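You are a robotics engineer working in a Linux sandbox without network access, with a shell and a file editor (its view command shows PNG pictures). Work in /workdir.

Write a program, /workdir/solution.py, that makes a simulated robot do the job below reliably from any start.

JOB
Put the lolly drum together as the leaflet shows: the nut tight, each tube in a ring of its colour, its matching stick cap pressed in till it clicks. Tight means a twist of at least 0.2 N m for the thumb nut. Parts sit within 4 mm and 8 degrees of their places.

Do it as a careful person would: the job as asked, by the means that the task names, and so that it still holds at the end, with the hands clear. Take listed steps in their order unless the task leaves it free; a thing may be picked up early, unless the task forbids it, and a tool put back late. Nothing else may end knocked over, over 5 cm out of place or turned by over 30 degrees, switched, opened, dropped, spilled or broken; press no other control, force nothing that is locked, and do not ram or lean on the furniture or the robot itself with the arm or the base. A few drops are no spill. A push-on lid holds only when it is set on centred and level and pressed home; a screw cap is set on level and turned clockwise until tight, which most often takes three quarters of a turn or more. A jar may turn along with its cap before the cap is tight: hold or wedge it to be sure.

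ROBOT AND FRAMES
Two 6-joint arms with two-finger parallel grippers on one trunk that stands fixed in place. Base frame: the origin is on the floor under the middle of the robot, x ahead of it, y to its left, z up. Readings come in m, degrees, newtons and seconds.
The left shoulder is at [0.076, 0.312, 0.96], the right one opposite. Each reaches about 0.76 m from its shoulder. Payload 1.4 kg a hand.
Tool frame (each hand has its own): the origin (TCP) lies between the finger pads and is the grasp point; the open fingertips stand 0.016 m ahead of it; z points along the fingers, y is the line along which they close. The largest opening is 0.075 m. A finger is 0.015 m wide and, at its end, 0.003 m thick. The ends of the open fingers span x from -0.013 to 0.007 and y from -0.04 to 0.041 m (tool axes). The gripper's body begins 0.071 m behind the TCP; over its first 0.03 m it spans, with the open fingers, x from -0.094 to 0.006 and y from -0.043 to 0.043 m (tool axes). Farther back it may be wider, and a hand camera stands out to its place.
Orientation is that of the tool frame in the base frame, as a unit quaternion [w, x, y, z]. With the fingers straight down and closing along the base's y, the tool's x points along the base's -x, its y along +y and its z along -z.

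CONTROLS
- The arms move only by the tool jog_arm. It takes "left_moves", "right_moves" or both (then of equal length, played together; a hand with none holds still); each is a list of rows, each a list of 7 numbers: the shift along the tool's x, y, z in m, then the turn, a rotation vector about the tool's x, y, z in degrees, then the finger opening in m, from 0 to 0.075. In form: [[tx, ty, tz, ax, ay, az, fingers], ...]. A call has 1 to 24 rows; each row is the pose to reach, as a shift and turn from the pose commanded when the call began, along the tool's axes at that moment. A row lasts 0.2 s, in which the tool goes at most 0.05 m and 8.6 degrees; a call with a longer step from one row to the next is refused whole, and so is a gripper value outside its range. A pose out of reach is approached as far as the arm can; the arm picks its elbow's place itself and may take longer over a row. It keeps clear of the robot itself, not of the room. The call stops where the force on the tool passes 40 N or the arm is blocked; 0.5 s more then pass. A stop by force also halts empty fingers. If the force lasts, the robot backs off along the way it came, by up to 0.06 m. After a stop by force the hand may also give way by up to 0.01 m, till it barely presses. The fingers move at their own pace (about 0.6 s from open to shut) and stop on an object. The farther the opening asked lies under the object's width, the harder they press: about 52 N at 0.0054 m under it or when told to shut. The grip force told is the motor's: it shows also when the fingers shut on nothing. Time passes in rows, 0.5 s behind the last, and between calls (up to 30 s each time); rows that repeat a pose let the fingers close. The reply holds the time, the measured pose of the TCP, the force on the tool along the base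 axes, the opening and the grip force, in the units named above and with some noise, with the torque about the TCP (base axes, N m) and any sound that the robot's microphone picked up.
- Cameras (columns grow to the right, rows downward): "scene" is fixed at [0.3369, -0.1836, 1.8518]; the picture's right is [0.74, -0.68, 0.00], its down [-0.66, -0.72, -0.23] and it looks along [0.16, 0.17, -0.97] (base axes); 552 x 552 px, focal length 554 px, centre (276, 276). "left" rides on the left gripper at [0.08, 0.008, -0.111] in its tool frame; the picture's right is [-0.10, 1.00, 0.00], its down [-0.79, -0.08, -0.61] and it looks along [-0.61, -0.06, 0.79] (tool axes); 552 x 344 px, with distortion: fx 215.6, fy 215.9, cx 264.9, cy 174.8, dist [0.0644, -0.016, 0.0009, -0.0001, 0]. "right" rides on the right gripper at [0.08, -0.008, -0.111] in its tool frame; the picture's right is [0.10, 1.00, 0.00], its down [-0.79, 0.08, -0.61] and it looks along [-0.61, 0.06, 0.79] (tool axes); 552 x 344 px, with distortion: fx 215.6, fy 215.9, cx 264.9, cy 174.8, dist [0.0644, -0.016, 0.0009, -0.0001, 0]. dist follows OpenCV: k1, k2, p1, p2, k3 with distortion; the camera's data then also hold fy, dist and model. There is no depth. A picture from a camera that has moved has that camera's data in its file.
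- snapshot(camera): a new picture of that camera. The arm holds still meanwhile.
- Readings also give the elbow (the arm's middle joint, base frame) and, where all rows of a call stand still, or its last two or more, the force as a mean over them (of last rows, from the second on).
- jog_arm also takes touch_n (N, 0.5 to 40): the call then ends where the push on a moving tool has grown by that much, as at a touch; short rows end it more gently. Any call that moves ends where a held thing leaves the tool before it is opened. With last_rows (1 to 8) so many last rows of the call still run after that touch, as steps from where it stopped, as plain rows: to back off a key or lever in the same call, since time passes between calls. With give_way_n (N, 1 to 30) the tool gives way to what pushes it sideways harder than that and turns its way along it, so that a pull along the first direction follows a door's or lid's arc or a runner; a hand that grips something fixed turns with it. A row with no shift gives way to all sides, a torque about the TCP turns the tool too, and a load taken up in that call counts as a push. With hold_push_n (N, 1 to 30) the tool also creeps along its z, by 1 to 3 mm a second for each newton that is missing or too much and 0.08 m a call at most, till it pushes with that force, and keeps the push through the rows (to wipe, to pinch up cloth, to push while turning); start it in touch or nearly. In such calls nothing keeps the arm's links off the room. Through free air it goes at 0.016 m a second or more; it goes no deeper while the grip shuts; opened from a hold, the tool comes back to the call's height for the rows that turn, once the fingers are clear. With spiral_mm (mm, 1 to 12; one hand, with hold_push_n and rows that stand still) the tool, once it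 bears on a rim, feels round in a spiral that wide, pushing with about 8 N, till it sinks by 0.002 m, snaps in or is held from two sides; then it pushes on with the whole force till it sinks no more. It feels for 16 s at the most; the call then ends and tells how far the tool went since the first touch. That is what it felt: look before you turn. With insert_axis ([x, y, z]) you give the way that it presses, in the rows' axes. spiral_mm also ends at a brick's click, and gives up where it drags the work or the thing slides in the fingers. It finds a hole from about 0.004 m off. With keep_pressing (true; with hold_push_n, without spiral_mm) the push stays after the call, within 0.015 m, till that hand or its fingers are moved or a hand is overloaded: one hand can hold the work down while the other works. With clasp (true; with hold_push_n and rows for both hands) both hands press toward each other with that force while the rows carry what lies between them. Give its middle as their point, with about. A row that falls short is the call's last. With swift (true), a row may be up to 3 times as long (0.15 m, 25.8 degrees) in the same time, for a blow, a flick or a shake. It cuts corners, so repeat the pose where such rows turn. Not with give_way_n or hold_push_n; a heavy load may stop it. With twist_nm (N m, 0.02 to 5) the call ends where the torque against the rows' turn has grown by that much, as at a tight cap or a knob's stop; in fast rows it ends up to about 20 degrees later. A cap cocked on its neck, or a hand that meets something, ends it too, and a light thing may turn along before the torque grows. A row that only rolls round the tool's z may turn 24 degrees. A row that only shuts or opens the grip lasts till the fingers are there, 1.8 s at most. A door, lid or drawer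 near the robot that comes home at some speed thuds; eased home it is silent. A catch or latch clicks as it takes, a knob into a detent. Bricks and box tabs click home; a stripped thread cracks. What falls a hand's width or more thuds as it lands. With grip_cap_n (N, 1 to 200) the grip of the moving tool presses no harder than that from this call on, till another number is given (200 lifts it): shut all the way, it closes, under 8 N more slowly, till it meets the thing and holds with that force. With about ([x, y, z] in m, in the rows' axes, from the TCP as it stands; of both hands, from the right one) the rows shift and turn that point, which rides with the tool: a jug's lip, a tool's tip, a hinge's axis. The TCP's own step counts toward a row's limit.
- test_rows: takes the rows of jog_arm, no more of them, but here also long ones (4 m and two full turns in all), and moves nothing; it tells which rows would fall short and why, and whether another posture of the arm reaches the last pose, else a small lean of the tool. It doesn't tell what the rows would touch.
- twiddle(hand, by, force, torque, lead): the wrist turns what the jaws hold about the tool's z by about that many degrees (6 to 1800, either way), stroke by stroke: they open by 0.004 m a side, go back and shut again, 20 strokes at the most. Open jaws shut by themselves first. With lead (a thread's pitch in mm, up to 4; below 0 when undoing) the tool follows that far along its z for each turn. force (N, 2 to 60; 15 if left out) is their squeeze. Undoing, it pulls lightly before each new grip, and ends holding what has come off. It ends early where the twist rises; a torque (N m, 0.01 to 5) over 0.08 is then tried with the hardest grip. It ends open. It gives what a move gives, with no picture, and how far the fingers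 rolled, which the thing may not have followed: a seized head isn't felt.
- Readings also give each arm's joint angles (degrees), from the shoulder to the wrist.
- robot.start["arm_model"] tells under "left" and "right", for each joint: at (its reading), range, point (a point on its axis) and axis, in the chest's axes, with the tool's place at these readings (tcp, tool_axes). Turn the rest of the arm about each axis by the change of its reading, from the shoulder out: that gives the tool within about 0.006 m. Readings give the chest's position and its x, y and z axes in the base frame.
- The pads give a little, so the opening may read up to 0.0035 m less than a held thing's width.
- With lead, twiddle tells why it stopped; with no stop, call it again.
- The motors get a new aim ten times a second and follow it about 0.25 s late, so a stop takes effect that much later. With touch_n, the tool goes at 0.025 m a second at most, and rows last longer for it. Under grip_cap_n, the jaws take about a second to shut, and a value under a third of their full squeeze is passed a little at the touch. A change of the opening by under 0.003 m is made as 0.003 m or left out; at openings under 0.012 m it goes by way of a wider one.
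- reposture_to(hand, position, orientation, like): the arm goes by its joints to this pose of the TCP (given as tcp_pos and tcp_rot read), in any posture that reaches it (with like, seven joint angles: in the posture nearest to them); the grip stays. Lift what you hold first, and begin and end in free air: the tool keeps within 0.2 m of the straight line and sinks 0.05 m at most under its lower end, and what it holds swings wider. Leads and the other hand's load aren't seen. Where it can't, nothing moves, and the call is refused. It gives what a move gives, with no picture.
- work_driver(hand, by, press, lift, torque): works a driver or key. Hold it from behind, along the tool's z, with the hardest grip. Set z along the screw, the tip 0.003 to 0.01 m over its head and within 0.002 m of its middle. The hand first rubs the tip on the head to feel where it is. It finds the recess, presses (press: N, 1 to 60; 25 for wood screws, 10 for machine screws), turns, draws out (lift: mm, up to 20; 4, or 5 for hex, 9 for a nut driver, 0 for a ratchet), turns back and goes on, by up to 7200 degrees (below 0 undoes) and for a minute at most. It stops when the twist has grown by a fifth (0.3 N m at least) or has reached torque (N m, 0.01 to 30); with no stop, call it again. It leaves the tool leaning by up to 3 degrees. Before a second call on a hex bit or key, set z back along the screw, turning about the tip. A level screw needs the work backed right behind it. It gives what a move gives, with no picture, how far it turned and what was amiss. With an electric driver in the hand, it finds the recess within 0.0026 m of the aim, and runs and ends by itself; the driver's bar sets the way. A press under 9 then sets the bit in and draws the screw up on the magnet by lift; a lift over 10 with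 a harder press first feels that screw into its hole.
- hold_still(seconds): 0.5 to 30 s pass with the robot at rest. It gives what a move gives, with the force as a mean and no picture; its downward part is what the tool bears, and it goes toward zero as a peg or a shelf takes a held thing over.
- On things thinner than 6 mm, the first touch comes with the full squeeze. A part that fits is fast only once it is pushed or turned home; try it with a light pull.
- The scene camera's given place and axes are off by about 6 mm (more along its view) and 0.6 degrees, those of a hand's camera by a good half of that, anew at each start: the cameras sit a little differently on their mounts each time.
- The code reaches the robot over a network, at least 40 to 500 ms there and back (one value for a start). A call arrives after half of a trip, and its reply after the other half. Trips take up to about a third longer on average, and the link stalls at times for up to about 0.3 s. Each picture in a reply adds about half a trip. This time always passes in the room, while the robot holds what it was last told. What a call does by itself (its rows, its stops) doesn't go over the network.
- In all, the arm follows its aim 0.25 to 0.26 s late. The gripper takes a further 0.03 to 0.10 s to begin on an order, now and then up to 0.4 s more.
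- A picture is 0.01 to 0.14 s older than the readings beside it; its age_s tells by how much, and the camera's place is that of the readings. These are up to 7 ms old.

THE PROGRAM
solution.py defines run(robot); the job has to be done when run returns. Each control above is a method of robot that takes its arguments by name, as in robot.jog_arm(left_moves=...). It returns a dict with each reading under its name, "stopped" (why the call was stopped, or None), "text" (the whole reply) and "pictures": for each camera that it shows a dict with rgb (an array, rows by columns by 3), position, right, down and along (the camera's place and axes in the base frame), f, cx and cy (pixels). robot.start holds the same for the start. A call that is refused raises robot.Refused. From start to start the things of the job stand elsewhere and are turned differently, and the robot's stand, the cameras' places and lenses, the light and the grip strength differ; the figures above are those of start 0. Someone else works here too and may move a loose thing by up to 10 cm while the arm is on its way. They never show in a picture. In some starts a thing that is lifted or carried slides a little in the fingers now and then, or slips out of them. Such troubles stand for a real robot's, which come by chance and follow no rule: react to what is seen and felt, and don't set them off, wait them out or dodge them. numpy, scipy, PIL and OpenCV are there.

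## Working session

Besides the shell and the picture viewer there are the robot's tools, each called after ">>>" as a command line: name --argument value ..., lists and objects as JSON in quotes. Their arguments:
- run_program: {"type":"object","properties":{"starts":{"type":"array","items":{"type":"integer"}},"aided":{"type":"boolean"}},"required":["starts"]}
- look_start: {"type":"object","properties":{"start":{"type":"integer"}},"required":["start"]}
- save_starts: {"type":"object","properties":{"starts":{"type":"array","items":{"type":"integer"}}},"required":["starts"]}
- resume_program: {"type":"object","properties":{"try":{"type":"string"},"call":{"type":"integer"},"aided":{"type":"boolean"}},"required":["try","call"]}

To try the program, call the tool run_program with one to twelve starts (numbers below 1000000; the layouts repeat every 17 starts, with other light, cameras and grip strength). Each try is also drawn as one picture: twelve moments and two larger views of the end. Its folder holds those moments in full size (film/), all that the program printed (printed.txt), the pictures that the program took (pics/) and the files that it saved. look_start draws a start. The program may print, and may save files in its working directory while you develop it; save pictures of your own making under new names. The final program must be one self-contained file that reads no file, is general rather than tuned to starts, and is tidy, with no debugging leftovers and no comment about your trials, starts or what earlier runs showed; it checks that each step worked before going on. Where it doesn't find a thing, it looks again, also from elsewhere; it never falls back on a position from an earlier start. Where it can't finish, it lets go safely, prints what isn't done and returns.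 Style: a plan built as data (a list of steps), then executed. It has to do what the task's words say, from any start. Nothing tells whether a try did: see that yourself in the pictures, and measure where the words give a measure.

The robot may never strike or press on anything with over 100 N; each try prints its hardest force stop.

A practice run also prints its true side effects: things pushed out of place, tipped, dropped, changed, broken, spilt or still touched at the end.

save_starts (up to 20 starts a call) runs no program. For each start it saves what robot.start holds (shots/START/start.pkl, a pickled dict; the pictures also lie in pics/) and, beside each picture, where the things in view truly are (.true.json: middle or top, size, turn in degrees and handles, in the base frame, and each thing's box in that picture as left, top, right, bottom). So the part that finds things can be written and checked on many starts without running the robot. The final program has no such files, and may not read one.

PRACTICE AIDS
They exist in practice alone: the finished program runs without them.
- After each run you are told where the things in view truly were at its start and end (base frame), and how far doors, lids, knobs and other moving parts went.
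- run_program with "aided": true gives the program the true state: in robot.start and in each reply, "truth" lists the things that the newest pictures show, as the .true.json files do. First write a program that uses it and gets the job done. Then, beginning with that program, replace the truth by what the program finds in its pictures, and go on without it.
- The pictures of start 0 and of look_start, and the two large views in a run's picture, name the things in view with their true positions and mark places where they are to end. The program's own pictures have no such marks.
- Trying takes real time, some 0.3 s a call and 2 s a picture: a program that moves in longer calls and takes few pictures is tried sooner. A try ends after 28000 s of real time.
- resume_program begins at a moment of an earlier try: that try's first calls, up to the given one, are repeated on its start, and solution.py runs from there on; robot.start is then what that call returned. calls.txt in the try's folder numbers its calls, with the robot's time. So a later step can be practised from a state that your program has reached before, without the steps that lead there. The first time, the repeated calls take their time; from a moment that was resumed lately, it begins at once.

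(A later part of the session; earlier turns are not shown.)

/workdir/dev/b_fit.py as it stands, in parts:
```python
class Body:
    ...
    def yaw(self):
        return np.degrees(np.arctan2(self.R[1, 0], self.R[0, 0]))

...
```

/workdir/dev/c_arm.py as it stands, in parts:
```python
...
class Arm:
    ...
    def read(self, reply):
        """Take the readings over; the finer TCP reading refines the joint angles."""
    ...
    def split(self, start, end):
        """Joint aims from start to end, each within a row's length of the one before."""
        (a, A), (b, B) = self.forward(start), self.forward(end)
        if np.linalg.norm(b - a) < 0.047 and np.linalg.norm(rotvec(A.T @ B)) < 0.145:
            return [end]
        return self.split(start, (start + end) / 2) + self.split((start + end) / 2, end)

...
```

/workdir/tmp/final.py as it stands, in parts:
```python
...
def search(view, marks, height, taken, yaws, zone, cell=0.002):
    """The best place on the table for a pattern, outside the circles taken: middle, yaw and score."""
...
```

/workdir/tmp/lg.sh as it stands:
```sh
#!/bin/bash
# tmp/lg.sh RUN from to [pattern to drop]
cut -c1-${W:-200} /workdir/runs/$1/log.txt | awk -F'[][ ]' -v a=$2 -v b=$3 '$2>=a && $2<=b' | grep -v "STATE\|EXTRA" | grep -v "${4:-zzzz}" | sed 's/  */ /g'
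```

>>> run_program --starts '[41,43,44,45,46,47,48,49,50,51,52,53]' --aided true

```text
start 41: the program ran to its end; ended at 907 s after 579 calls; force stops 0; side effects: none; picture: runs/025_start41/film.png
truly, at the start (base frame, m): lolly drum middle [0.589, 0.055, 0.787], turned -84.0 degrees; drum plate middle [0.664, 0.293, 0.734], turned -89.0 degrees; red lolly tube middle [0.531, -0.14, 0.774], turned -71.0 degrees; green lolly tube middle [0.471, -0.16, 0.774], turned -71.0 degrees; orange lolly tube middle [0.552, -0.2, 0.774], turned -71.0 degrees; red lolly tube middle [0.512, -0.281, 0.774], turned -71.0 degrees; green lolly tube middle [0.572, -0.261, 0.774], turned -71.0 degrees; orange lolly tube middle [0.491, -0.221, 0.774], turned -71.0 degrees; thumb nut middle [0.424, 0.028, 0.728], turned -70.0 degrees; red stick cap middle [0.441, 0.219, 0.771], turned -100.0 degrees; green stick cap middle [0.496, 0.21, 0.771], turned -100.0 degrees; orange stick cap middle [0.46, 0.326, 0.771], turned -100.0 degrees; red stick cap middle [0.506, 0.263, 0.771], turned -100.0 degrees; green stick cap middle [0.45, 0.273, 0.771], turned -100.0 degrees; orange stick cap middle [0.515, 0.316, 0.771], turned -100.0 degrees; stick holder middle [0.478, 0.268, 0.747], turned -100.0 degrees
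truly, at the end (base frame, m): lolly drum middle [0.476, 0.0, 0.787], turned -82.0 degrees; drum plate middle [0.475, -0.001, 0.826], turned -81.0 degrees; red lolly tube middle [0.486, -0.065, 0.792], turned -91.0 degrees; green lolly tube middle [0.537, -0.026, 0.792], turned -68.0 degrees; orange lolly tube middle [0.424, -0.042, 0.792], turned -46.0 degrees; red lolly tube middle [0.465, 0.065, 0.792], turned -31.0 degrees; green lolly tube middle [0.414, 0.023, 0.792], turned -26.0 degrees; orange lolly tube middle [0.528, 0.04, 0.792], turned -29.0 degrees; thumb nut middle [0.476, 0.0, 0.848], turned -56.0 degrees; red stick cap middle [0.486, -0.065, 0.828], turned -128.0 degrees; green stick cap middle [0.414, 0.023, 0.828], turned -120.0 degrees; orange stick cap middle [0.528, 0.04, 0.828], turned -133.0 degrees; red stick cap middle [0.465, 0.065, 0.828], turned -167.0 degrees; green stick cap middle [0.537, -0.026, 0.828], turned -124.0 degrees; orange stick cap middle [0.424, -0.042, 0.828], turned 179.0 degrees; stick holder middle [0.478, 0.268, 0.747], turned -99.0 degrees
Trying to put tube 1 in a ring of its colour: a part has slipped out of the right hand.
Trying to put tube 1 in a ring of its colour: a part has slipped out of the right hand.
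Trying to put tube 3 in a ring of its colour: a part has slipped out of the right hand.
The lolly drum is put together.

start 43: the program ran to its end; ended at 1005 s after 563 calls; force stops 0; side effects: none; picture: runs/025_start43/film.png
truly, at the start (base frame, m): lolly drum middle [0.592, 0.045, 0.787], turned -86.0 degrees; drum plate middle [0.653, 0.272, 0.734], turned -91.0 degrees; red lolly tube middle [0.58, -0.181, 0.774], turned -106.0 degrees; green lolly tube middle [0.519, -0.164, 0.774], turned -106.0 degrees; orange lolly tube middle [0.563, -0.243, 0.774], turned -106.0 degrees; red lolly tube middle [0.484, -0.287, 0.774], turned -106.0 degrees; green lolly tube middle [0.546, -0.304, 0.774], turned -106.0 degrees; orange lolly tube middle [0.501, -0.225, 0.774], turned -106.0 degrees; thumb nut middle [0.45, 0.122, 0.728], turned -110.0 degrees; red stick cap middle [0.432, 0.222, 0.771], turned -95.0 degrees; green stick cap middle [0.487, 0.218, 0.771], turned -95.0 degrees; orange stick cap middle [0.44, 0.33, 0.771], turned -95.0 degrees; red stick cap middle [0.492, 0.272, 0.771], turned -95.0 degrees; green stick cap middle [0.436, 0.276, 0.771], turned -95.0 degrees; orange stick cap middle [0.496, 0.326, 0.771], turned -95.0 degrees; stick holder middle [0.464, 0.274, 0.747], turned -95.0 degrees
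truly, at the end (base frame, m): lolly drum middle [0.473, -0.006, 0.787], turned -91.0 degrees; drum plate middle [0.473, -0.006, 0.826], turned -88.0 degrees; red lolly tube middle [0.474, -0.071, 0.792], turned -84.0 degrees; green lolly tube middle [0.531, -0.037, 0.792], turned -93.0 degrees; orange lolly tube middle [0.416, -0.041, 0.792], turned -75.0 degrees; red lolly tube middle [0.47, 0.06, 0.792], turned -66.0 degrees; green lolly tube middle [0.414, 0.026, 0.792], turned -79.0 degrees; orange lolly tube middle [0.529, 0.029, 0.792], turned -105.0 degrees; thumb nut middle [0.473, -0.006, 0.848], turned -129.0 degrees; red stick cap middle [0.474, -0.071, 0.828], turned -117.0 degrees; green stick cap middle [0.414, 0.026, 0.828], turned -121.0 degrees; orange stick cap middle [0.529, 0.029, 0.828], turned -127.0 degrees; red stick cap middle [0.47, 0.06, 0.828], turned -153.0 degrees; green stick cap middle [0.531, -0.037, 0.828], turned -128.0 degrees; orange stick cap middle [0.416, -0.041, 0.828], turned -164.0 degrees; stick holder middle [0.464, 0.274, 0.747], turned -95.0 degrees
The lolly drum is put together.

start 44: the program ran to its end; ended at 874 s after 544 calls; force stops 0; side effects: none; picture: runs/025_start44/film.png
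truly, at the start (base frame, m): lolly drum middle [0.57, 0.054, 0.787], turned -92.0 degrees; drum plate middle [0.654, 0.295, 0.734], turned -83.0 degrees; red lolly tube middle [0.589, -0.159, 0.774], turned -87.0 degrees; green lolly tube middle [0.525, -0.163, 0.774], turned -87.0 degrees; orange lolly tube middle [0.592, -0.223, 0.774], turned -87.0 degrees; red lolly tube middle [0.532, -0.29, 0.774], turned -87.0 degrees; green lolly tube middle [0.596, -0.287, 0.774], turned -87.0 degrees; orange lolly tube middle [0.528, -0.227, 0.774], turned -87.0 degrees; thumb nut middle [0.435, -0.006, 0.728], turned -63.0 degrees; red stick cap middle [0.441, 0.21, 0.771], turned -94.0 degrees; green stick cap middle [0.497, 0.207, 0.771], turned -94.0 degrees; orange stick cap middle [0.448, 0.318, 0.771], turned -94.0 degrees; red stick cap middle [0.501, 0.261, 0.771], turned -94.0 degrees; green stick cap middle [0.445, 0.264, 0.771], turned -94.0 degrees; orange stick cap middle [0.504, 0.315, 0.771], turned -94.0 degrees; stick holder middle [0.473, 0.263, 0.747], turned -94.0 degrees
truly, at the end (base frame, m): lolly drum middle [0.478, -0.003, 0.787], turned -90.0 degrees; drum plate middle [0.477, -0.003, 0.826], turned -90.0 degrees; red lolly tube middle [0.478, -0.069, 0.792], turned -79.0 degrees; green lolly tube middle [0.535, -0.037, 0.792], turned -89.0 degrees; orange lolly tube middle [0.42, -0.036, 0.792], turned -61.0 degrees; red lolly tube middle [0.477, 0.063, 0.792], turned -47.0 degrees; green lolly tube middle [0.42, 0.03, 0.792], turned -31.0 degrees; orange lolly tube middle [0.535, 0.03, 0.792], turned -99.0 degrees; thumb nut middle [0.478, -0.003, 0.848], turned -66.0 degrees; red stick cap middle [0.478, -0.069, 0.828], turned -121.0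 degrees; green stick cap middle [0.42, 0.03, 0.828], turned -114.0 degrees; orange stick cap middle [0.535, 0.03, 0.828], turned -131.0 degrees; red stick cap middle [0.477, 0.063, 0.828], turned -88.0 degrees; green stick cap middle [0.535, -0.037, 0.828], turned -121.0 degrees; orange stick cap middle [0.42, -0.036, 0.828], turned 178.0 degrees; stick holder middle [0.473, 0.262, 0.747], turned -94.0 degrees
The lolly drum is put together.

start 45: the program ran to its end; ended at 829 s after 530 calls; force stops 0; side effects: none; picture: runs/025_start45/film.png
truly, at the start (base frame, m): lolly drum middle [0.599, 0.051, 0.787], turned -85.0 degrees; drum plate middle [0.671, 0.319, 0.734], turned -98.0 degrees; red lolly tube middle [0.559, -0.161, 0.774], turned -76.0 degrees; green lolly tube middle [0.497, -0.177, 0.774], turned -76.0 degrees; orange lolly tube middle [0.575, -0.223, 0.774], turned -76.0 degrees; red lolly tube middle [0.529, -0.301, 0.774], turned -76.0 degrees; green lolly tube middle [0.591, -0.285, 0.774], turned -76.0 degrees; orange lolly tube middle [0.513, -0.239, 0.774], turned -76.0 degrees; thumb nut middle [0.434, 0.046, 0.728], turned -113.0 degrees; red stick cap middle [0.42, 0.21, 0.771], turned -91.0 degrees; green stick cap middle [0.476, 0.209, 0.771], turned -91.0 degrees; orange stick cap middle [0.423, 0.318, 0.771], turned -91.0 degrees; red stick cap middle [0.477, 0.263, 0.771], turned -91.0 degrees; green stick cap middle [0.421, 0.264, 0.771], turned -91.0 degrees; orange stick cap middle [0.479, 0.317, 0.771], turned -91.0 degrees; stick holder middle [0.449, 0.264, 0.747], turned -91.0 degrees
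truly, at the end (base frame, m): lolly drum middle [0.478, -0.005, 0.787], turned -87.0 degrees; drum plate middle [0.478, -0.006, 0.826], turned -85.0 degrees; red lolly tube middle [0.485, -0.072, 0.792], turned -84.0 degrees; green lolly tube middle [0.538, -0.034, 0.792], turned -70.0 degrees; orange lolly tube middle [0.424, -0.045, 0.792], turned -49.0 degrees; red lolly tube middle [0.472, 0.06, 0.792], turned -27.0 degrees; green lolly tube middle [0.418, 0.022, 0.792], turned -35.0 degrees; orange lolly tube middle [0.532, 0.032, 0.792], turned -7.0 degrees; thumb nut middle [0.478, -0.005, 0.848], turned -133.0 degrees; red stick cap middle [0.485, -0.072, 0.828], turned -117.0 degrees; green stick cap middle [0.418, 0.022, 0.828], turned -116.0 degrees; orange stick cap middle [0.532, 0.032, 0.828], turned -128.0 degrees; red stick cap middle [0.472, 0.06, 0.828], turned -86.0 degrees; green stick cap middle [0.538, -0.034, 0.828], turned -121.0 degrees; orange stick cap middle [0.424, -0.045, 0.828], turned -97.0 degrees; stick holder middle [0.449, 0.264, 0.747], turned -91.0 degrees
Trying to put the plate on the post: a thing does not show where it was expected.
The lolly drum is put together.

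start 46: the program ran to its end; ended at 903 s after 591 calls; force stops 0; side effects: none; picture: runs/025_start46/film.png
truly, at the start (base frame, m): lolly drum middle [0.61, 0.057, 0.787], turned -84.0 degrees; drum plate middle [0.66, 0.314, 0.734], turned -102.0 degrees; red lolly tube middle [0.511, -0.136, 0.774], turned -66.0 degrees; green lolly tube middle [0.452, -0.162, 0.774], turned -66.0 degrees; orange lolly tube middle [0.537, -0.194, 0.774], turned -66.0 degrees; red lolly tube middle [0.504, -0.278, 0.774], turned -66.0 degrees; green lolly tube middle [0.563, -0.252, 0.774], turned -66.0 degrees; orange lolly tube middle [0.478, -0.22, 0.774], turned -66.0 degrees; thumb nut middle [0.469, 0.002, 0.728], turned -93.0 degrees; red stick cap middle [0.446, 0.222, 0.771], turned -83.0 degrees; green stick cap middle [0.502, 0.229, 0.771], turned -83.0 degrees; orange stick cap middle [0.433, 0.329, 0.771], turned -83.0 degrees; red stick cap middle [0.495, 0.282, 0.771], turned -83.0 degrees; green stick cap middle [0.439, 0.275, 0.771], turned -83.0 degrees; orange stick cap middle [0.488, 0.336, 0.771], turned -83.0 degrees; stick holder middle [0.467, 0.279, 0.747], turned -83.0 degrees
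truly, at the end (base frame, m): lolly drum middle [0.477, 0.003, 0.787], turned -86.0 degrees; drum plate middle [0.477, 0.002, 0.826], turned -86.0 degrees; red lolly tube middle [0.482, -0.064, 0.792], turned -40.0 degrees; green lolly tube middle [0.537, -0.027, 0.792], turned -70.0 degrees; orange lolly tube middle [0.421, -0.034, 0.792], turned -38.0 degrees; red lolly tube middle [0.473, 0.069, 0.792], turned -20.0 degrees; green lolly tube middle [0.418, 0.033, 0.792], turned -22.0 degrees; orange lolly tube middle [0.531, 0.039, 0.792], turned -3.0 degrees; thumb nut middle [0.477, 0.003, 0.848], turned -93.0 degrees; red stick cap middle [0.482, -0.064, 0.828], turned -114.0 degrees; green stick cap middle [0.418, 0.033, 0.828], turned -110.0 degrees; orange stick cap middle [0.531, 0.039, 0.828], turned -114.0 degrees; red stick cap middle [0.473, 0.069, 0.828], turned -108.0 degrees; green stick cap middle [0.537, -0.027, 0.828], turned -121.0 degrees; orange stick cap middle [0.421, -0.034, 0.828], turned -128.0 degrees; stick holder middle [0.468, 0.279, 0.747], turned -83.0 degrees
Trying to put the plate on the post: a thing does not show where it was expected.
The lolly drum is put together.

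start 47: the program ran to its end; ended at 863 s after 524 calls; force stops 0; side effects: none; picture: runs/025_start47/film.png
truly, at the start (base frame, m): lolly drum middle [0.594, 0.057, 0.787], turned -90.0 degrees; drum plate middle [0.669, 0.297, 0.734], turned -95.0 degrees; red lolly tube middle [0.527, -0.165, 0.774], turned -104.0 degrees; green lolly tube middle [0.465, -0.149, 0.774], turned -104.0 degrees; orange lolly tube middle [0.511, -0.227, 0.774], turned -104.0 degrees; red lolly tube middle [0.433, -0.273, 0.774], turned -104.0 degrees; green lolly tube middle [0.495, -0.289, 0.774], turned -104.0 degrees; orange lolly tube middle [0.449, -0.211, 0.774], turned -104.0 degrees; thumb nut middle [0.443, -0.041, 0.728], turned -95.0 degrees; red stick cap middle [0.448, 0.249, 0.771], turned -94.0 degrees; green stick cap middle [0.504, 0.245, 0.771], turned -94.0 degrees; orange stick cap middle [0.456, 0.357, 0.771], turned -94.0 degrees; red stick cap middle [0.508, 0.299, 0.771], turned -94.0 degrees; green stick cap middle [0.452, 0.303, 0.771], turned -94.0 degrees; orange stick cap middle [0.512, 0.353, 0.771], turned -94.0 degrees; stick holder middle [0.48, 0.301, 0.747], turned -94.0 degrees
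truly, at the end (base frame, m): lolly drum middle [0.475, -0.002, 0.787], turned -101.0 degrees; drum plate middle [0.475, -0.002, 0.826], turned -99.0 degrees; red lolly tube middle [0.466, -0.066, 0.792], turned -78.0 degrees; green lolly tube middle [0.527, -0.042, 0.792], turned -103.0 degrees; orange lolly tube middle [0.413, -0.025, 0.792], turned -76.0 degrees; red lolly tube middle [0.485, 0.064, 0.792], turned -69.0 degrees; green lolly tube middle [0.425, 0.04, 0.792], turned -77.0 degrees; orange lolly tube middle [0.537, 0.022, 0.792], turned -106.0 degrees; thumb nut middle [0.475, -0.002, 0.848], turned -125.0 degrees; red stick cap middle [0.466, -0.066, 0.828], turned -130.0 degrees; green stick cap middle [0.425, 0.04, 0.828], turned -125.0 degrees; orange stick cap middle [0.537, 0.022, 0.828], turned -134.0 degrees; red stick cap middle [0.485, 0.064, 0.828], turned -168.0 degrees; green stick cap middle [0.527, -0.042, 0.828], turned -121.0 degrees; orange stick cap middle [0.413, -0.025, 0.828], turned -145.0 degrees; stick holder middle [0.48, 0.302, 0.747], turned -94.0 degrees
The lolly drum is put together.

start 48: the program ran to its end; ended at 873 s after 508 calls; force stops 0; side effects: none; picture: runs/025_start48/film.png
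truly, at the start (base frame, m): lolly drum middle [0.602, 0.047, 0.787], turned -79.0 degrees; drum plate middle [0.656, 0.281, 0.734], turned -92.0 degrees; red lolly tube middle [0.535, -0.121, 0.774], turned -94.0 degrees; green lolly tube middle [0.471, -0.117, 0.774], turned -94.0 degrees; orange lolly tube middle [0.531, -0.185, 0.774], turned -94.0 degrees; red lolly tube middle [0.463, -0.245, 0.774], turned -94.0 degrees; green lolly tube middle [0.527, -0.249, 0.774], turned -94.0 degrees; orange lolly tube middle [0.467, -0.181, 0.774], turned -94.0 degrees; thumb nut middle [0.429, -0.029, 0.728], turned -85.0 degrees; red stick cap middle [0.441, 0.247, 0.771], turned -99.0 degrees; green stick cap middle [0.496, 0.239, 0.771], turned -99.0 degrees; orange stick cap middle [0.457, 0.354, 0.771], turned -99.0 degrees; red stick cap middle [0.504, 0.292, 0.771], turned -99.0 degrees; green stick cap middle [0.449, 0.301, 0.771], turned -99.0 degrees; orange stick cap middle [0.512, 0.346, 0.771], turned -99.0 degrees; stick holder middle [0.476, 0.297, 0.747], turned -99.0 degrees
truly, at the end (base frame, m): lolly drum middle [0.465, 0.041, 0.787], turned -80.0 degrees; drum plate middle [0.464, 0.041, 0.826], turned -80.0 degrees; red lolly tube middle [0.476, -0.023, 0.792], turned -97.0 degrees; green lolly tube middle [0.526, 0.019, 0.792], turned -84.0 degrees; orange lolly tube middle [0.413, -0.002, 0.792], turned -72.0 degrees; red lolly tube middle [0.452, 0.106, 0.792], turned -55.0 degrees; green lolly tube middle [0.402, 0.064, 0.792], turned -76.0 degrees; orange lolly tube middle [0.515, 0.083, 0.792], turned -101.0 degrees; thumb nut middle [0.465, 0.041, 0.848], turned -102.0 degrees; red stick cap middle [0.476, -0.023, 0.828], turned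 -129.0 degrees; green stick cap middle [0.402, 0.064, 0.828], turned -126.0 degrees; orange stick cap middle [0.515, 0.083, 0.828], turned -132.0 degrees; red stick cap middle [0.452, 0.106, 0.828], turned -163.0 degrees; green stick cap middle [0.526, 0.019, 0.828], turned 178.0 degrees; orange stick cap middle [0.413, -0.002, 0.828], turned -176.0 degrees; stick holder middle [0.476, 0.296, 0.747], turned -99.0 degrees
The lolly drum is put together.

start 49: the program ran to its end; ended at 844 s after 522 calls; force stops 0; side effects: none; picture: runs/025_start49/film.png
truly, at the start (base frame, m): lolly drum middle [0.591, 0.039, 0.787], turned -91.0 degrees; drum plate middle [0.673, 0.268, 0.734], turned -97.0 degrees; red lolly tube middle [0.576, -0.195, 0.774], turned -120.0 degrees; green lolly tube middle [0.521, -0.163, 0.774], turned -120.0 degrees; orange lolly tube middle [0.544, -0.251, 0.774], turned -120.0 degrees; red lolly tube middle [0.457, -0.274, 0.774], turned -120.0 degrees; green lolly tube middle [0.512, -0.306, 0.774], turned -120.0 degrees; orange lolly tube middle [0.489, -0.219, 0.774], turned -120.0 degrees; thumb nut middle [0.458, 0.038, 0.728], turned -89.0 degrees; red stick cap middle [0.453, 0.255, 0.771], turned -87.0 degrees; green stick cap middle [0.509, 0.258, 0.771], turned -87.0 degrees; orange stick cap middle [0.447, 0.363, 0.771], turned -87.0 degrees; red stick cap middle [0.506, 0.312, 0.771], turned -87.0 degrees; green stick cap middle [0.45, 0.309, 0.771], turned -87.0 degrees; orange stick cap middle [0.503, 0.366, 0.771], turned -87.0 degrees; stick holder middle [0.478, 0.311, 0.747], turned -87.0 degrees
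truly, at the end (base frame, m): lolly drum middle [0.477, -0.007, 0.787], turned -101.0 degrees; drum plate middle [0.477, -0.008, 0.826], turned -98.0 degrees; red lolly tube middle [0.467, -0.073, 0.792], turned -102.0 degrees; green lolly tube middle [0.425, 0.032, 0.792], turned -96.0 degrees; orange lolly tube middle [0.416, -0.032, 0.792], turned -88.0 degrees; red lolly tube middle [0.487, 0.058, 0.792], turned -83.0 degrees; green lolly tube middle [0.53, -0.049, 0.792], turned -112.0 degrees; orange lolly tube middle [0.539, 0.016, 0.792], turned -104.0 degrees; thumb nut middle [0.477, -0.007, 0.848], turned -169.0 degrees; red stick cap middle [0.467, -0.073, 0.828], turned -121.0 degrees; green stick cap middle [0.425, 0.032, 0.828], turned -116.0 degrees; orange stick cap middle [0.539, 0.016, 0.828], turned -130.0 degrees; red stick cap middle [0.487, 0.058, 0.828], turned -67.0 degrees; green stick cap middle [0.53, -0.049, 0.828], turned -129.0 degrees; orange stick cap middle [0.416, -0.032, 0.828], turned -139.0 degrees; stick holder middle [0.478, 0.311, 0.747], turned -87.0 degrees
The lolly drum is put together.

start 50: the program ran to its end; ended at 922 s after 578 calls; force stops 0; side effects: none; picture: runs/025_start50/film.png
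truly, at the start (base frame, m): lolly drum middle [0.597, 0.048, 0.787], turned -96.0 degrees; drum plate middle [0.634, 0.328, 0.734], turned -90.0 degrees; red lolly tube middle [0.498, -0.154, 0.774], turned -91.0 degrees; green lolly tube middle [0.434, -0.153, 0.774], turned -91.0 degrees; orange lolly tube middle [0.497, -0.218, 0.774], turned -91.0 degrees; red lolly tube middle [0.432, -0.281, 0.774], turned -91.0 degrees; green lolly tube middle [0.496, -0.282, 0.774], turned -91.0 degrees; orange lolly tube middle [0.433, -0.217, 0.774], turned -91.0 degrees; thumb nut middle [0.446, -0.031, 0.728], turned -110.0 degrees; red stick cap middle [0.43, 0.215, 0.771], turned -93.0 degrees; green stick cap middle [0.486, 0.212, 0.771], turned -93.0 degrees; orange stick cap middle [0.435, 0.323, 0.771], turned -93.0 degrees; red stick cap middle [0.489, 0.266, 0.771], turned -93.0 degrees; green stick cap middle [0.433, 0.269, 0.771], turned -93.0 degrees; orange stick cap middle [0.491, 0.32, 0.771], turned -93.0 degrees; stick holder middle [0.461, 0.268, 0.747], turned -93.0 degrees
truly, at the end (base frame, m): lolly drum middle [0.472, -0.002, 0.787], turned -91.0 degrees; drum plate middle [0.472, -0.002, 0.826], turned -91.0 degrees; red lolly tube middle [0.47, -0.068, 0.792], turned -93.0 degrees; green lolly tube middle [0.529, -0.036, 0.792], turned -98.0 degrees; orange lolly tube middle [0.414, -0.033, 0.792], turned -64.0 degrees; red lolly tube middle [0.474, 0.063, 0.792], turned -45.0 degrees; green lolly tube middle [0.414, 0.032, 0.792], turned -28.0 degrees; orange lolly tube middle [0.529, 0.029, 0.792], turned -105.0 degrees; thumb nut middle [0.472, -0.002, 0.848], turned 100.0 degrees; red stick cap middle [0.47, -0.068, 0.828], turned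 -121.0 degrees; green stick cap middle [0.414, 0.032, 0.828], turned -117.0 degrees; orange stick cap middle [0.529, 0.029, 0.828], turned -129.0 degrees; red stick cap middle [0.474, 0.063, 0.828], turned -97.0 degrees; green stick cap middle [0.529, -0.036, 0.828], turned -120.0 degrees; orange stick cap middle [0.414, -0.033, 0.828], turned -123.0 degrees; stick holder middle [0.461, 0.268, 0.747], turned -93.0 degrees
The lolly drum is put together.

start 51: the program ran to its end; ended at 883 s after 534 calls; force stops 0; side effects: none; picture: runs/025_start51/film.png
truly, at the start (base frame, m): lolly drum middle [0.617, 0.057, 0.787], turned -85.0 degrees; drum plate middle [0.658, 0.321, 0.734], turned -99.0 degrees; red lolly tube middle [0.501, -0.102, 0.774], turned -83.0 degrees; green lolly tube middle [0.438, -0.11, 0.774], turned -83.0 degrees; orange lolly tube middle [0.509, -0.166, 0.774], turned -83.0 degrees; red lolly tube middle [0.452, -0.237, 0.774], turned -83.0 degrees; green lolly tube middle [0.516, -0.23, 0.774], turned -83.0 degrees; orange lolly tube middle [0.445, -0.173, 0.774], turned -83.0 degrees; thumb nut middle [0.446, 0.043, 0.728], turned -113.0 degrees; red stick cap middle [0.449, 0.217, 0.771], turned -84.0 degrees; green stick cap middle [0.505, 0.223, 0.771], turned -84.0 degrees; orange stick cap middle [0.438, 0.324, 0.771], turned -84.0 degrees; red stick cap middle [0.499, 0.277, 0.771], turned -84.0 degrees; green stick cap middle [0.443, 0.271, 0.771], turned -84.0 degrees; orange stick cap middle [0.493, 0.33, 0.771], turned -84.0 degrees; stick holder middle [0.471, 0.274, 0.747], turned -84.0 degrees
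truly, at the end (base frame, m): lolly drum middle [0.476, 0.057, 0.787], turned -82.0 degrees; drum plate middle [0.476, 0.057, 0.826], turned -82.0 degrees; red lolly tube middle [0.485, -0.008, 0.792], turned -73.0 degrees; green lolly tube middle [0.538, 0.032, 0.792], turned -106.0 degrees; orange lolly tube middle [0.424, 0.017, 0.792], turned -61.0 degrees; red lolly tube middle [0.466, 0.123, 0.792], turned -15.0 degrees; green lolly tube middle [0.414, 0.082, 0.792], turned -23.0 degrees; orange lolly tube middle [0.528, 0.098, 0.792], turned -103.0 degrees; thumb nut middle [0.476, 0.057, 0.848], turned -96.0 degrees; red stick cap middle [0.485, -0.008, 0.828], turned -109.0 degrees; green stick cap middle [0.414, 0.082, 0.828], turned -107.0 degrees; orange stick cap middle [0.528, 0.098, 0.828], turned -111.0 degrees; red stick cap middle [0.466, 0.123, 0.828], turned -76.0 degrees; green stick cap middle [0.538, 0.032, 0.828], turned -56.0 degrees; orange stick cap middle [0.424, 0.017, 0.828], turned -166.0 degrees; stick holder middle [0.471, 0.274, 0.747], turned -84.0 degrees
The lolly drum is put together.

start 52: the program ran to its end; ended at 815 s after 531 calls; force stops 0; side effects: none; picture: runs/025_start52/film.png
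truly, at the start (base frame, m): lolly drum middle [0.618, 0.05, 0.787], turned -102.0 degrees; drum plate middle [0.675, 0.307, 0.734], turned -85.0 degrees; red lolly tube middle [0.542, -0.152, 0.774], turned -110.0 degrees; green lolly tube middle [0.482, -0.13, 0.774], turned -110.0 degrees; orange lolly tube middle [0.52, -0.212, 0.774], turned -110.0 degrees; red lolly tube middle [0.438, -0.25, 0.774], turned -110.0 degrees; green lolly tube middle [0.498, -0.272, 0.774], turned -110.0 degrees; orange lolly tube middle [0.46, -0.19, 0.774], turned -110.0 degrees; thumb nut middle [0.465, -0.016, 0.728], turned -66.0 degrees; red stick cap middle [0.458, 0.214, 0.771], turned -76.0 degrees; green stick cap middle [0.512, 0.228, 0.771], turned -76.0 degrees; orange stick cap middle [0.432, 0.319, 0.771], turned -76.0 degrees; red stick cap middle [0.499, 0.28, 0.771], turned -76.0 degrees; green stick cap middle [0.445, 0.266, 0.771], turned -76.0 degrees; orange stick cap middle [0.486, 0.332, 0.771], turned -76.0 degrees; stick holder middle [0.472, 0.273, 0.747], turned -76.0 degrees
truly, at the end (base frame, m): lolly drum middle [0.473, 0.019, 0.787], turned -105.0 degrees; drum plate middle [0.472, 0.019, 0.826], turned -105.0 degrees; red lolly tube middle [0.455, -0.044, 0.792], turned -96.0 degrees; green lolly tube middle [0.425, 0.066, 0.792], turned -92.0 degrees; orange lolly tube middle [0.409, 0.002, 0.792], turned -80.0 degrees; red lolly tube middle [0.49, 0.083, 0.792], turned -73.0 degrees; green lolly tube middle [0.519, -0.028, 0.792], turned -75.0 degrees; orange lolly tube middle [0.537, 0.035, 0.792], turned -104.0 degrees; thumb nut middle [0.473, 0.019, 0.848], turned -81.0 degrees; red stick cap middle [0.455, -0.044, 0.828], turned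 -106.0 degrees; green stick cap middle [0.425, 0.066, 0.828], turned -99.0 degrees; orange stick cap middle [0.537, 0.035, 0.828], turned -105.0 degrees; red stick cap middle [0.49, 0.083, 0.828], turned -69.0 degrees; green stick cap middle [0.519, -0.028, 0.828], turned -53.0 degrees; orange stick cap middle [0.409, 0.002, 0.828], turned -119.0 degrees; stick holder middle [0.472, 0.273, 0.747], turned -76.0 degrees
Trying to put the plate on the post: a thing does not show where it was expected.
The lolly drum is put together.

start 53: the program ran to its end; ended at 843 s after 480 calls; force stops 0; side effects: none; picture: runs/025_start53/film.png
truly, at the start (base frame, m): lolly drum middle [0.606, 0.043, 0.787], turned -99.0 degrees; drum plate middle [0.661, 0.316, 0.734], turned -81.0 degrees; red lolly tube middle [0.548, -0.146, 0.774], turned -108.0 degrees; green lolly tube middle [0.487, -0.126, 0.774], turned -108.0 degrees; orange lolly tube middle [0.529, -0.207, 0.774], turned -108.0 degrees; red lolly tube middle [0.448, -0.248, 0.774], turned -108.0 degrees; green lolly tube middle [0.509, -0.268, 0.774], turned -108.0 degrees; orange lolly tube middle [0.468, -0.187, 0.774], turned -108.0 degrees; thumb nut middle [0.416, 0.021, 0.728], turned -84.0 degrees; red stick cap middle [0.437, 0.245, 0.771], turned -92.0 degrees; green stick cap middle [0.493, 0.242, 0.771], turned -92.0 degrees; orange stick cap middle [0.442, 0.353, 0.771], turned -92.0 degrees; red stick cap middle [0.495, 0.296, 0.771], turned -92.0 degrees; green stick cap middle [0.439, 0.299, 0.771], turned -92.0 degrees; orange stick cap middle [0.498, 0.35, 0.771], turned -92.0 degrees; stick holder middle [0.467, 0.298, 0.747], turned -92.0 degrees
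truly, at the end (base frame, m): lolly drum middle [0.473, 0.036, 0.787], turned -98.0 degrees; drum plate middle [0.472, 0.036, 0.826], turned -98.0 degrees; red lolly tube middle [0.463, -0.028, 0.792], turned -91.0 degrees; green lolly tube middle [0.42, 0.077, 0.792], turned -82.0 degrees; orange lolly tube middle [0.41, 0.012, 0.792], turned -77.0 degrees; red lolly tube middle [0.482, 0.102, 0.792], turned -72.0 degrees; green lolly tube middle [0.524, -0.004, 0.792], turned -79.0 degrees; orange lolly tube middle [0.534, 0.06, 0.792], turned -101.0 degrees; thumb nut middle [0.473, 0.036, 0.848], turned -99.0 degrees; red stick cap middle [0.463, -0.028, 0.828], turned -123.0 degrees; green stick cap middle [0.42, 0.077, 0.828], turned -117.0 degrees; orange stick cap middle [0.534, 0.06, 0.828], turned -126.0 degrees; red stick cap middle [0.482, 0.102, 0.828], turned -148.0 degrees; green stick cap middle [0.524, -0.004, 0.828], turned -126.0 degrees; orange stick cap middle [0.41, 0.012, 0.828], turned -140.0 degrees; stick holder middle [0.467, 0.298, 0.747], turned -92.0 degrees
The lolly drum is put together.
```

```bash
cd /workdir && python3 tmp/sum.py 025 | cut -c1-700
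```

```text
## 41 snaps 6 F 18/0,18/0,18/0,18/0,26/0,18/0 cap 0.6 0.1 1.0 0.3 0.4 0.3 | tube 0.5 -0.2 -0.1 1.0 0.4 0.9 | landings 14 | strokes 16 tw 8 10 6 44 gap -0.2
     FAR [-42.4 -19.7 -31.4] ; 228/s6:STOP  6 right: held thing left tool ; halted right [ 487.5 -217.1 861. ] ; 228/s6:a part has slipped out of @set_tube>bring>fetch>lift>move>follow>send ; 247/s6:STOP  7 right: held thing left tool ; halted right [ 487.9 -224.2 863.1] ; 247/s6:a part has slipped out of @set_tube>bring>fetch>lift>move>follow>send ; 270:from side [ 0.1 -0.2 -0.2] 0.9 0.64 T [-30.3 -8.5 72. ] tilt 1 ; 311/s8:STOP  7 right: held thing left tool ; halted right [ 510.9 -282. 867.4]  ; 311/s8:a part has slipped out of @set_tube>bring>fetch>lift>move>follow>send ; 334:from side [-0.8 -0.4 -0.2] 1.2 0.77 T [-14.7 -28.2 76. ] tilt 1
## 43 snaps 6 F 26/0,18/0,14/0,18/0,14/0,10/0 cap 0.2 -0.9 0.3 -0.1 -0.6 -1.1 | tube 0.5 -0.5 -0.3 0.5 -0.3 1.2 | landings 13 | strokes 15 tw 10 12 9 49 gap -0.7
     FAR [-44.9 -11.8 -25.7] ; 387/s12:STOP  6 left: arm was blocked
## 44 snaps 6 F 14/0,14/0,22/0,14/0,14/0,26/0 cap 0.4 -0.3 0.4 -0.7 -0.1 -0.6 | tube 0.5 0.5 -0.3 0.5 0.6 0.9 | landings 15 | strokes 16 tw 10 12 10 49 gap -0.5
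     FAR [-40.4 -26.1 -24. ]
## 45 snaps 6 F 18/0,10/0,18/0,22/0,14/0,22/0 cap 0.5 0.3 0.6 1.3 0.8 -0.2 | tube 0.5 0.1 0.4 0.5 0.3 0.6 | landings 13 | strokes 17 tw 9 11 18 63 gap -0.4
     9/s1:a thing does not show wher@fit_plate>take_plate>grasp>locate ; FAR [-49.4 -16.7 -34.8]
## 46 snaps 6 F 14/0,26/0,18/0,14/0,18/0,14/0 cap 0.5 0.4 -0.1 -0.6 -0.1 -0.2 | tube 0.5 0.7 0.0 0.7 -0.3 0.9 | landings 13 | strokes 17 tw 5 10 13 55 gap -0.1
     9/s1:a thing does not show wher@fit_plate>take_plate>grasp>locate ; FAR [18.3 2.5 42.3] ; FAR [-40.8 -9.3 -28.6] ; 447/s13:STOP  6 left: arm was blocked
## 47 snaps 6 F 18/0,18/0,22/0,18/0,10/0,18/0 cap 0.1 0.4 0.1 -0.2 -0.3 0.5 | tube 0.6 0.5 0.5 0.7 0.8 0.8 | landings 13 | strokes 16 tw 9 7 31 51 gap -0.6
     FAR [-44.4 -16.2 -30.9]
     slid s9@309(3.7,-0.1,-2.6;4.2)
## 48 snaps 6 F 10/0,14/0,14/0,14/0,18/0,26/0 cap -0.2 -0.0 1.0 -0.3 -0.3 -0.7 | tube -0.0 0.3 -0.4 0.6 0.7 0.5 | landings 13 | strokes 14 tw 6 7 8 54 gap -1.1
     FAR [-47.5 5.3 -24.2]
## 49 snaps 6 F 14/0,14/0,14/0,14/0,14/0,14/0 cap 0.4 0.4 -0.4 -0.3 0.0 0.0 | tube 0.4 -0.4 0.9 0.7 0.6 0.9 | landings 14 | strokes 16 tw 9 8 36 63 gap -0.6
     FAR [-45.1 -11.9 -26. ]
## 50 snaps 6 F 18/0,18/0,18/0,22/0,18/0,18/0 cap 0.5 -0.1 0.4 0.3 0.9 -0.6 | tube -0.9 0.5 0.6 0.6 0.1 1.1 | landings 14 | strokes 17 tw 7 10 20 63 gap -0.4
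     FAR [-38.5 -15.6 -25.8]
## 51 snaps 6 F 14/0,18/0,22/0,14/0,14/0,14/0 cap 0.8 -0.5 1.2 -0.2 0.4 -0.3 | tube 0.2 0.3 -0.3 0.3 0.0 1.1 | landings 14 | strokes 14 tw 12 5 21 80 gap -1.0
     FAR [-50.5 9. -23.8]
## 52 snaps 6 F 14/0,26/0,18/0,18/0,22/0,14/0 cap -0.2 0.6 -1.0 -0.3 -0.4 -1.4 | tube 0.3 0.5 0.2 0.5 0.7 0.9 | landings 13 | strokes 16 tw 3 12 18 74 gap -0.6
     7/s1:a thing does not show wher@fit_plate>take_plate>locate ; FAR [-46.9 -3.9 -32. ]
## 53 snaps 6 F 18/0,18/0,10/0,26/0,26/0,22/0 cap -0.1 0.3 -0.7 -0.6 -0.8 -1.0 | tube 0.4 0.4 0.6 0.3 0.5 1.1 | landings 13 | strokes 14 tw 4 5 12 69 gap -0.6
     FAR [-53.3 2.9 -27.3]
```

View /workdir/runs/025_start53/film.png

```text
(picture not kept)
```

```bash
cd /workdir && for s in 45 46 52; do echo == $s; W=150 tmp/lg.sh 025_start$s 0 30 | head -42 | grep -v "survey \(tubes\|caps\|nut\)"; done
```

```text
== 45
[0 0s] ===== 0 survey 0.0
[3 6s] survey drum [598. 58. 720.] 0 1.2
[3 6s] survey plate [668. 328. 720.] -99 0.92
[3 6s] ===== 1 fit_plate 0.0
[5 12s] fit 1 shiny 3 seen 233 sup 0.66 moved [3.9 0.2 9.1] turn [-0.1 -1.7 0. ]
[5 12s] fit 2 shiny 3 seen 233 sup 0.66 moved [ 0. -0. 0.] turn [-0. -0. 0.]
[5 12s] choose left [668. 328. 744.] [ 40. -20. 38.] ahead 3
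[7 17s] fit 3 steel 15 seen 695 sup 0.95 moved [ 1.2 -10.6 -2.3] turn [0.8 1.5 0.3]
[9 19s] fit 4 steel 15 seen 64 sup 0.07 moved [ 3. -0.7 0. ] turn [ 2. 3. -1.7]
[9 19s] fit 5 steel 15 seen 102 sup 0.12 moved [-13.2 -8.2 -5.3] turn [ 1.1 -3. 0.3]
[9 19s] TROUBLE a thing does not show where it was expected @ fit_plate>take_plate>grasp>locate
[10 19s] ===== 1 fit_plate 20.0
[15 33s] survey drum [598. 58. 720.] 0 1.2
[15 33s] survey plate [616. 300. 720.] -96 0.91
[17 38s] fit 6 shiny 3 seen 225 sup 0.69 moved [-3.2 -0.1 7.3] turn [ 0.1 -0.2 0. ]
[17 38s] fit 7 shiny 3 seen 225 sup 0.69 moved [-0. -0. 0.] turn [-0. 0. 0.]
[17 38s] choose left [616. 300. 744.] [ 44. -45. 38.] ahead 0
[19 44s] fit 8 steel 15 seen 685 sup 0.93 moved [ 3.7 -11.6 -0.8] turn [-0.1 0. -1.5]
[21 46s] fit 9 steel 15 seen 856 sup 0.94 moved [0.4 0.4 0.1] turn [-0. -0.1 0. ]
[24 50s] shut [ 0.5 -0.8 -0.4] 0.0373 [-2.7 0.2 0.2]
[26 52s] fit 10 shiny 3 seen 224 sup 0.69 moved [-0.1 -0.2 0.6] turn [ 0.1 -0.1 0. ]
[26 52s] fit 11 shiny 3 seen 224 sup 0.69 moved [-0. -0. 0.] turn [-0. 0. -0.]
[28 56s] fit 12 steel 15 seen 324 sup 0.72 moved [-6.5 7.4 5.5] turn [ 1.1 -0.4 2.5]
[28 56s] fit 13 shiny 3 seen 179 sup 0.65 moved [ 0. -0.1 -0.4] turn [-0.1 0. 0. ]
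[28 56s] plate off [-11.6 7.5 74.4] [-15.4 9.2] [-0.6 -0.2 -2.2] 0
== 46
[0 0s] ===== 0 survey 0.0
[3 5s] survey drum [608. 60. 720.] 0 1.21
[3 5s] survey plate [658. 322. 720.] -102 0.89
[3 5s] ===== 1 fit_plate 0.0
[5 10s] fit 1 shiny 3 seen 217 sup 0.65 moved [12.9 4.9 15.7] turn [-0.4 -3.6 0. ]
[5 10s] fit 2 shiny 3 seen 220 sup 0.66 moved [ 0.1 -0. 0. ] turn [-0. -0. 0.]
[5 10s] choose left [658. 322. 744.] [ 44. -35. 40.] ahead 2
[7 16s] fit 3 steel 15 seen 613 sup 0.97 moved [-2.9 -8.9 -5.7] turn [-0.5 3.3 -0.6]
[9 18s] fit 4 steel 15 seen 51 sup 0.06 moved [ 2.1 -1. -0.7] turn [ 1.2 -0.3 0.3]
[9 18s] fit 5 steel 15 seen 45 sup 0.05 moved [-5.7 -2.9 -8.1] turn [ -2.6 1.7 -14.4]
[9 18s] TROUBLE a thing does not show where it was expected @ fit_plate>take_plate>grasp>locate
[10 18s] ===== 1 fit_plate 20.0
[15 32s] survey drum [608. 60. 720.] 0 1.2
[15 32s] survey plate [718. 352. 720.] -99 0.89
[17 38s] fit 6 shiny 3 seen 207 sup 0.67 moved [-0.7 4.4 11.2] turn [ 0. 0.1 -0. ]
[17 38s] fit 7 shiny 3 seen 207 sup 0.67 moved [-0. -0. 0.] turn [-0. 0. 0.]
[17 38s] choose left [718. 352. 744.] [55. -3. 52.] ahead 5
[20 44s] fit 8 steel 15 seen 507 sup 0.93 moved [ 6.3 -8.3 -8.8] turn [ 0.4 0.1 -1. ]
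[22 46s] fit 9 steel 15 seen 929 sup 0.94 moved [1.5 1.3 0.1] turn [ 0.1 -0. 0.2]
[26 52s] shut [0.7 1.3 0.1] 0.0372 [2.4 0.4 0.9]
[27 54s] FAR [18.3 2.5 42.3]
[28 54s] fit 10 shiny 3 seen 206 sup 0.66 moved [ 0.3 0.7 -0.4] turn [ 0.1 -0.1 0. ]
[28 54s] fit 11 shiny 3 seen 206 sup 0.66 moved [ 0. 0. -0.] turn [ 0. -0. 0.]
[30 59s] fit 12 steel 15 seen 271 sup 0.65 moved [-6.7 2.6 16.3] turn [ 0.4 -1.1 2.2]
[30 59s] fit 13 steel 15 seen 269 sup 0.64 moved [-6.7 2.6 16.3] turn [ 0.4 -1.1 2.2]
[30 59s] fit 14 steel 15 seen 268 sup 0.64 moved [-6.7 2.5 16.4] turn [ 0.3 -1.1 12.1]
[30 59s] fit 15 steel 15 seen 267 sup 0.65 moved [-6.7 2.5 16.3] turn [ 0.5 -1. -7.8]
[30 59s] fit 16 steel 15 seen 147 sup 0.36 moved [ 9.2 3.1 11.3] turn [-0.5 -4. 0.6]
[30 59s] fit 17 steel 15 seen 124 sup 0.30 moved [11.4 56.7 -2.1] turn [4.4 3.4 4.4]
[30 59s] fit 18 shiny 3 seen 209 sup 0.67 moved [ 0. -0.2 -0.1] turn [-0. -0.1 0. ]
[30 59s] plate off [-11.3 -3.4 86.8] [-15.9 -0.7] [ 0.8 1.1 -1.1] 0
== 52
[0 0s] ===== 0 survey 0.0
[3 6s] survey drum [606. 44. 720.] 0 1.15
[3 6s] survey plate [662. 300. 720.] -84 0.88
[3 6s] ===== 1 fit_plate 0.0
[5 11s] fit 1 shiny 3 seen 225 sup 0.66 moved [12.3 4.3 0.8] turn [-1.3 -0.1 0. ]
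[5 11s] fit 2 shiny 3 seen 226 sup 0.67 moved [ 0. 0. -0.] turn [-0. -0. 0.]
[5 11s] choose left [662. 300. 744.] [ 47. -30. 44.] ahead 0
[7 17s] fit 3 steel 15 seen 145 sup 0.30 moved [ 5.1 41.5 -9.1] turn [5.6 2. 4.4]
[7 17s] fit 4 steel 15 seen 145 sup 0.30 moved [ 5.1 41.5 -9.1] turn [5.6 2. 4.4]
[7 17s] fit 5 steel 15 seen 136 sup 0.28 moved [12.4 45. -9.9] turn [ 3.9 3.8 -0.1]
[7 17s] fit 6 steel 15 seen 146 sup 0.28 moved [ 5.7 43. -7.8] turn [5.4 2.7 1.6]
[7 17s] TROUBLE a thing does not show where it was expected @ fit_plate>take_plate>locate
[8 17s] ===== 1 fit_plate 20.0
[13 30s] survey drum [606. 44. 720.] 0 1.15
[13 30s] survey plate [630. 362. 720.] -87 0.88
[15 36s] fit 7 shiny 3 seen 207 sup 0.71 moved [10.2 9.5 3.1] turn [ 0.1 -0.2 -0. ]
[15 36s] fit 8 shiny 3 seen 208 sup 0.71 moved [ 0. 0.1 -0. ] turn [ 0. -0. -0.]
[15 36s] choose left [630. 362. 744.] [ 46. -16. 42.] ahead 6
[17 41s] fit 9 steel 15 seen 643 sup 0.93 moved [12.6 6.1 -4.2] turn [ 0.9 1.1 -1.1]
[19 43s] fit 10 steel 15 seen 862 sup 0.95 moved [0.1 1.9 0.4] turn [0. 0.1 0.1]
[22 47s] shut [-1.4 0.2 -1.3] 0.037 [-1. -0.5 2.1]
[24 49s] fit 11 shiny 3 seen 201 sup 0.68 moved [-0.4 -1. 0.7] turn [-0.2 0.1 0. ]
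[24 49s] fit 12 shiny 3 seen 200 sup 0.68 moved [-0. -0. 0.] turn [ 0. 0. -0.]
[26 54s] fit 13 steel 15 seen 304 sup 0.68 moved [-4.6 3.4 5.2] turn [ 0.5 -1. 2.6]
[26 54s] fit 14 shiny 3 seen 194 sup 0.69 moved [ 0.1 -0.1 -0.3] turn [-0. -0. 0.]
[26 54s] plate off [-6.8 1.4 75.6] [-10.7 3.1] [-0.3 1.2 -2.2] 0
[30 58s] fit 15 steel 15 seen 325 sup 0.71 moved [-0.7 -4.2 -0.4] turn [-0.1 -0.1 -0.3]
[30 58s] fit 16 shiny 3 seen 130 sup 0.76 moved [ 0.4 -0.3 -0. ] turn [ 0. 0. -0.]
[30 58s] plate off [-1.1 -4.4 44.7] [-1.6 -4.2] [-0.4 0.2 -0.2] 0
```

```bash
cd /workdir && cat > tmp/tw.py <<'EOF'
import sys,glob,re,numpy as np
def vec(s): return np.array([float(x) for x in s.split()])
for d in sorted(glob.glob('/workdir/runs/02[0-9]_start*')):
    try: L=open(d+'/log.txt').read().split('\n')
    except: continue
    tw=[];yaw=[]
    for l in L:
        m=re.search(r'stroke (\d+).*\[([^\]]*)\]$',l)
        if m: tw.append((int(m[1]),vec(m[2])[2]))
        m=re.search(r'nut gap \[([^\]]*)\] (\S+) \[\(\[.*?\], (\S+), \S+\)\] \[\(\[.*?\], (\S+),',l)
        if m: yaw.append((float(m[3]),float(m[4])))
    if not tw: continue
    t=np.array([x[1] for x in tw])
    print(d.split('/')[-1][:3],d.split('start')[1],'base %.0f max %.0f'%(np.median(t[:-2]),t[:-2].max()),'last',*[int(x) for x in t[-3:]],'| drum',yaw[-1][1]-yaw[-2][1] if len(yaw)>1 else '', 'tot',yaw[-1][1]-yaw[0][1] if yaw else '',end='   ||  ' if hash(d)%1 else '\n')
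EOF
python3 tmp/tw.py | paste - - | column -t -s$'\t'; W=200 tmp/lg.sh 025_start41 185 215 "fit " | tail -14
```

```text
[189 328s] stroke 13 0.0276 [-1.1 2.6 0.8] [0.2 0.5 0.9] [-6.5 5.5 1. ] [-32. 1. 4.]
[190 330s] stroke 13 0.0276 [0.2 4. 0. ] [0.4 0.6 1.6] [-2.8 1.6 0.4] [-4. 27. 12.]
[191 332s] stroke 13 0.0276 [ 1.4 4.5 -1.2] [0.5 0.4 2.1] [-5.2 2.8 0.5] [ 9. 63. 7.]
[195 339s] nut gap [0.1 0.1 0.4] -80.1 [([0.476, 0.0, 0.849], -175.0, 0)] [([0.476, 0.0, 0.787], -82.0, 0)]
[199 344s] stroke 14 0.0276 [0.1 0.4 1.4] [-0.1 -0.1 0.9] [ 4.5 -3. 0.4] [-43. -25. 10.]
[200 347s] stroke 14 0.0276 [-1.1 1.2 1.8] [0. 0.3 1.1] [ 2.5 -2.7 0.8] [-35. -5. 8.]
[201 349s] stroke 14 0.0276 [-1.2 2.3 0.5] [0.1 0.5 1.2] [-7.9 6.4 0.9] [-14. 18. 11.]
[202 350s] stroke 14 0.0276 [-0.1 3.9 -0.4] [0.4 0.6 1.6] [-4.6 4.7 0.3] [-25. 28. 6.]
[203 352s] stroke 14 0.0276 [ 2. 4.7 -1.6] [0.4 0.7 1.7] [-5.5 5. -0.6] [-1. 42. 10.]
[207 359s] nut gap [0. 0.1 0. ] -80.1 [([0.476, 0.0, 0.848], 50.0, 0)] [([0.476, 0.0, 0.787], -82.0, 0)]
[211 365s] stroke 15 0.0274 [0.5 0.3 2.7] [-0.1 -0.5 0.6] [ 5.8 -4.8 0.2] [14. 15. 8.]
[212 367s] stroke 15 0.0274 [-0.3 1.2 2.4] [-0.1 -0.1 0.9] [0.9 0.2 0.4] [-28. -9. 10.]
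[213 369s] stroke 15 0.0274 [-0.7 1.9 1.6] [-0. 0.4 0.9] [-3.4 3.5 1.9] [-32. 5. 6.]
[214 371s] stroke 15 0.0274 [0.1 3.2 1. ] [0.2 0.6 3. ] [-6.8 3.8 -0.9] [-14. 13. 44.]bash: column: command not found
```

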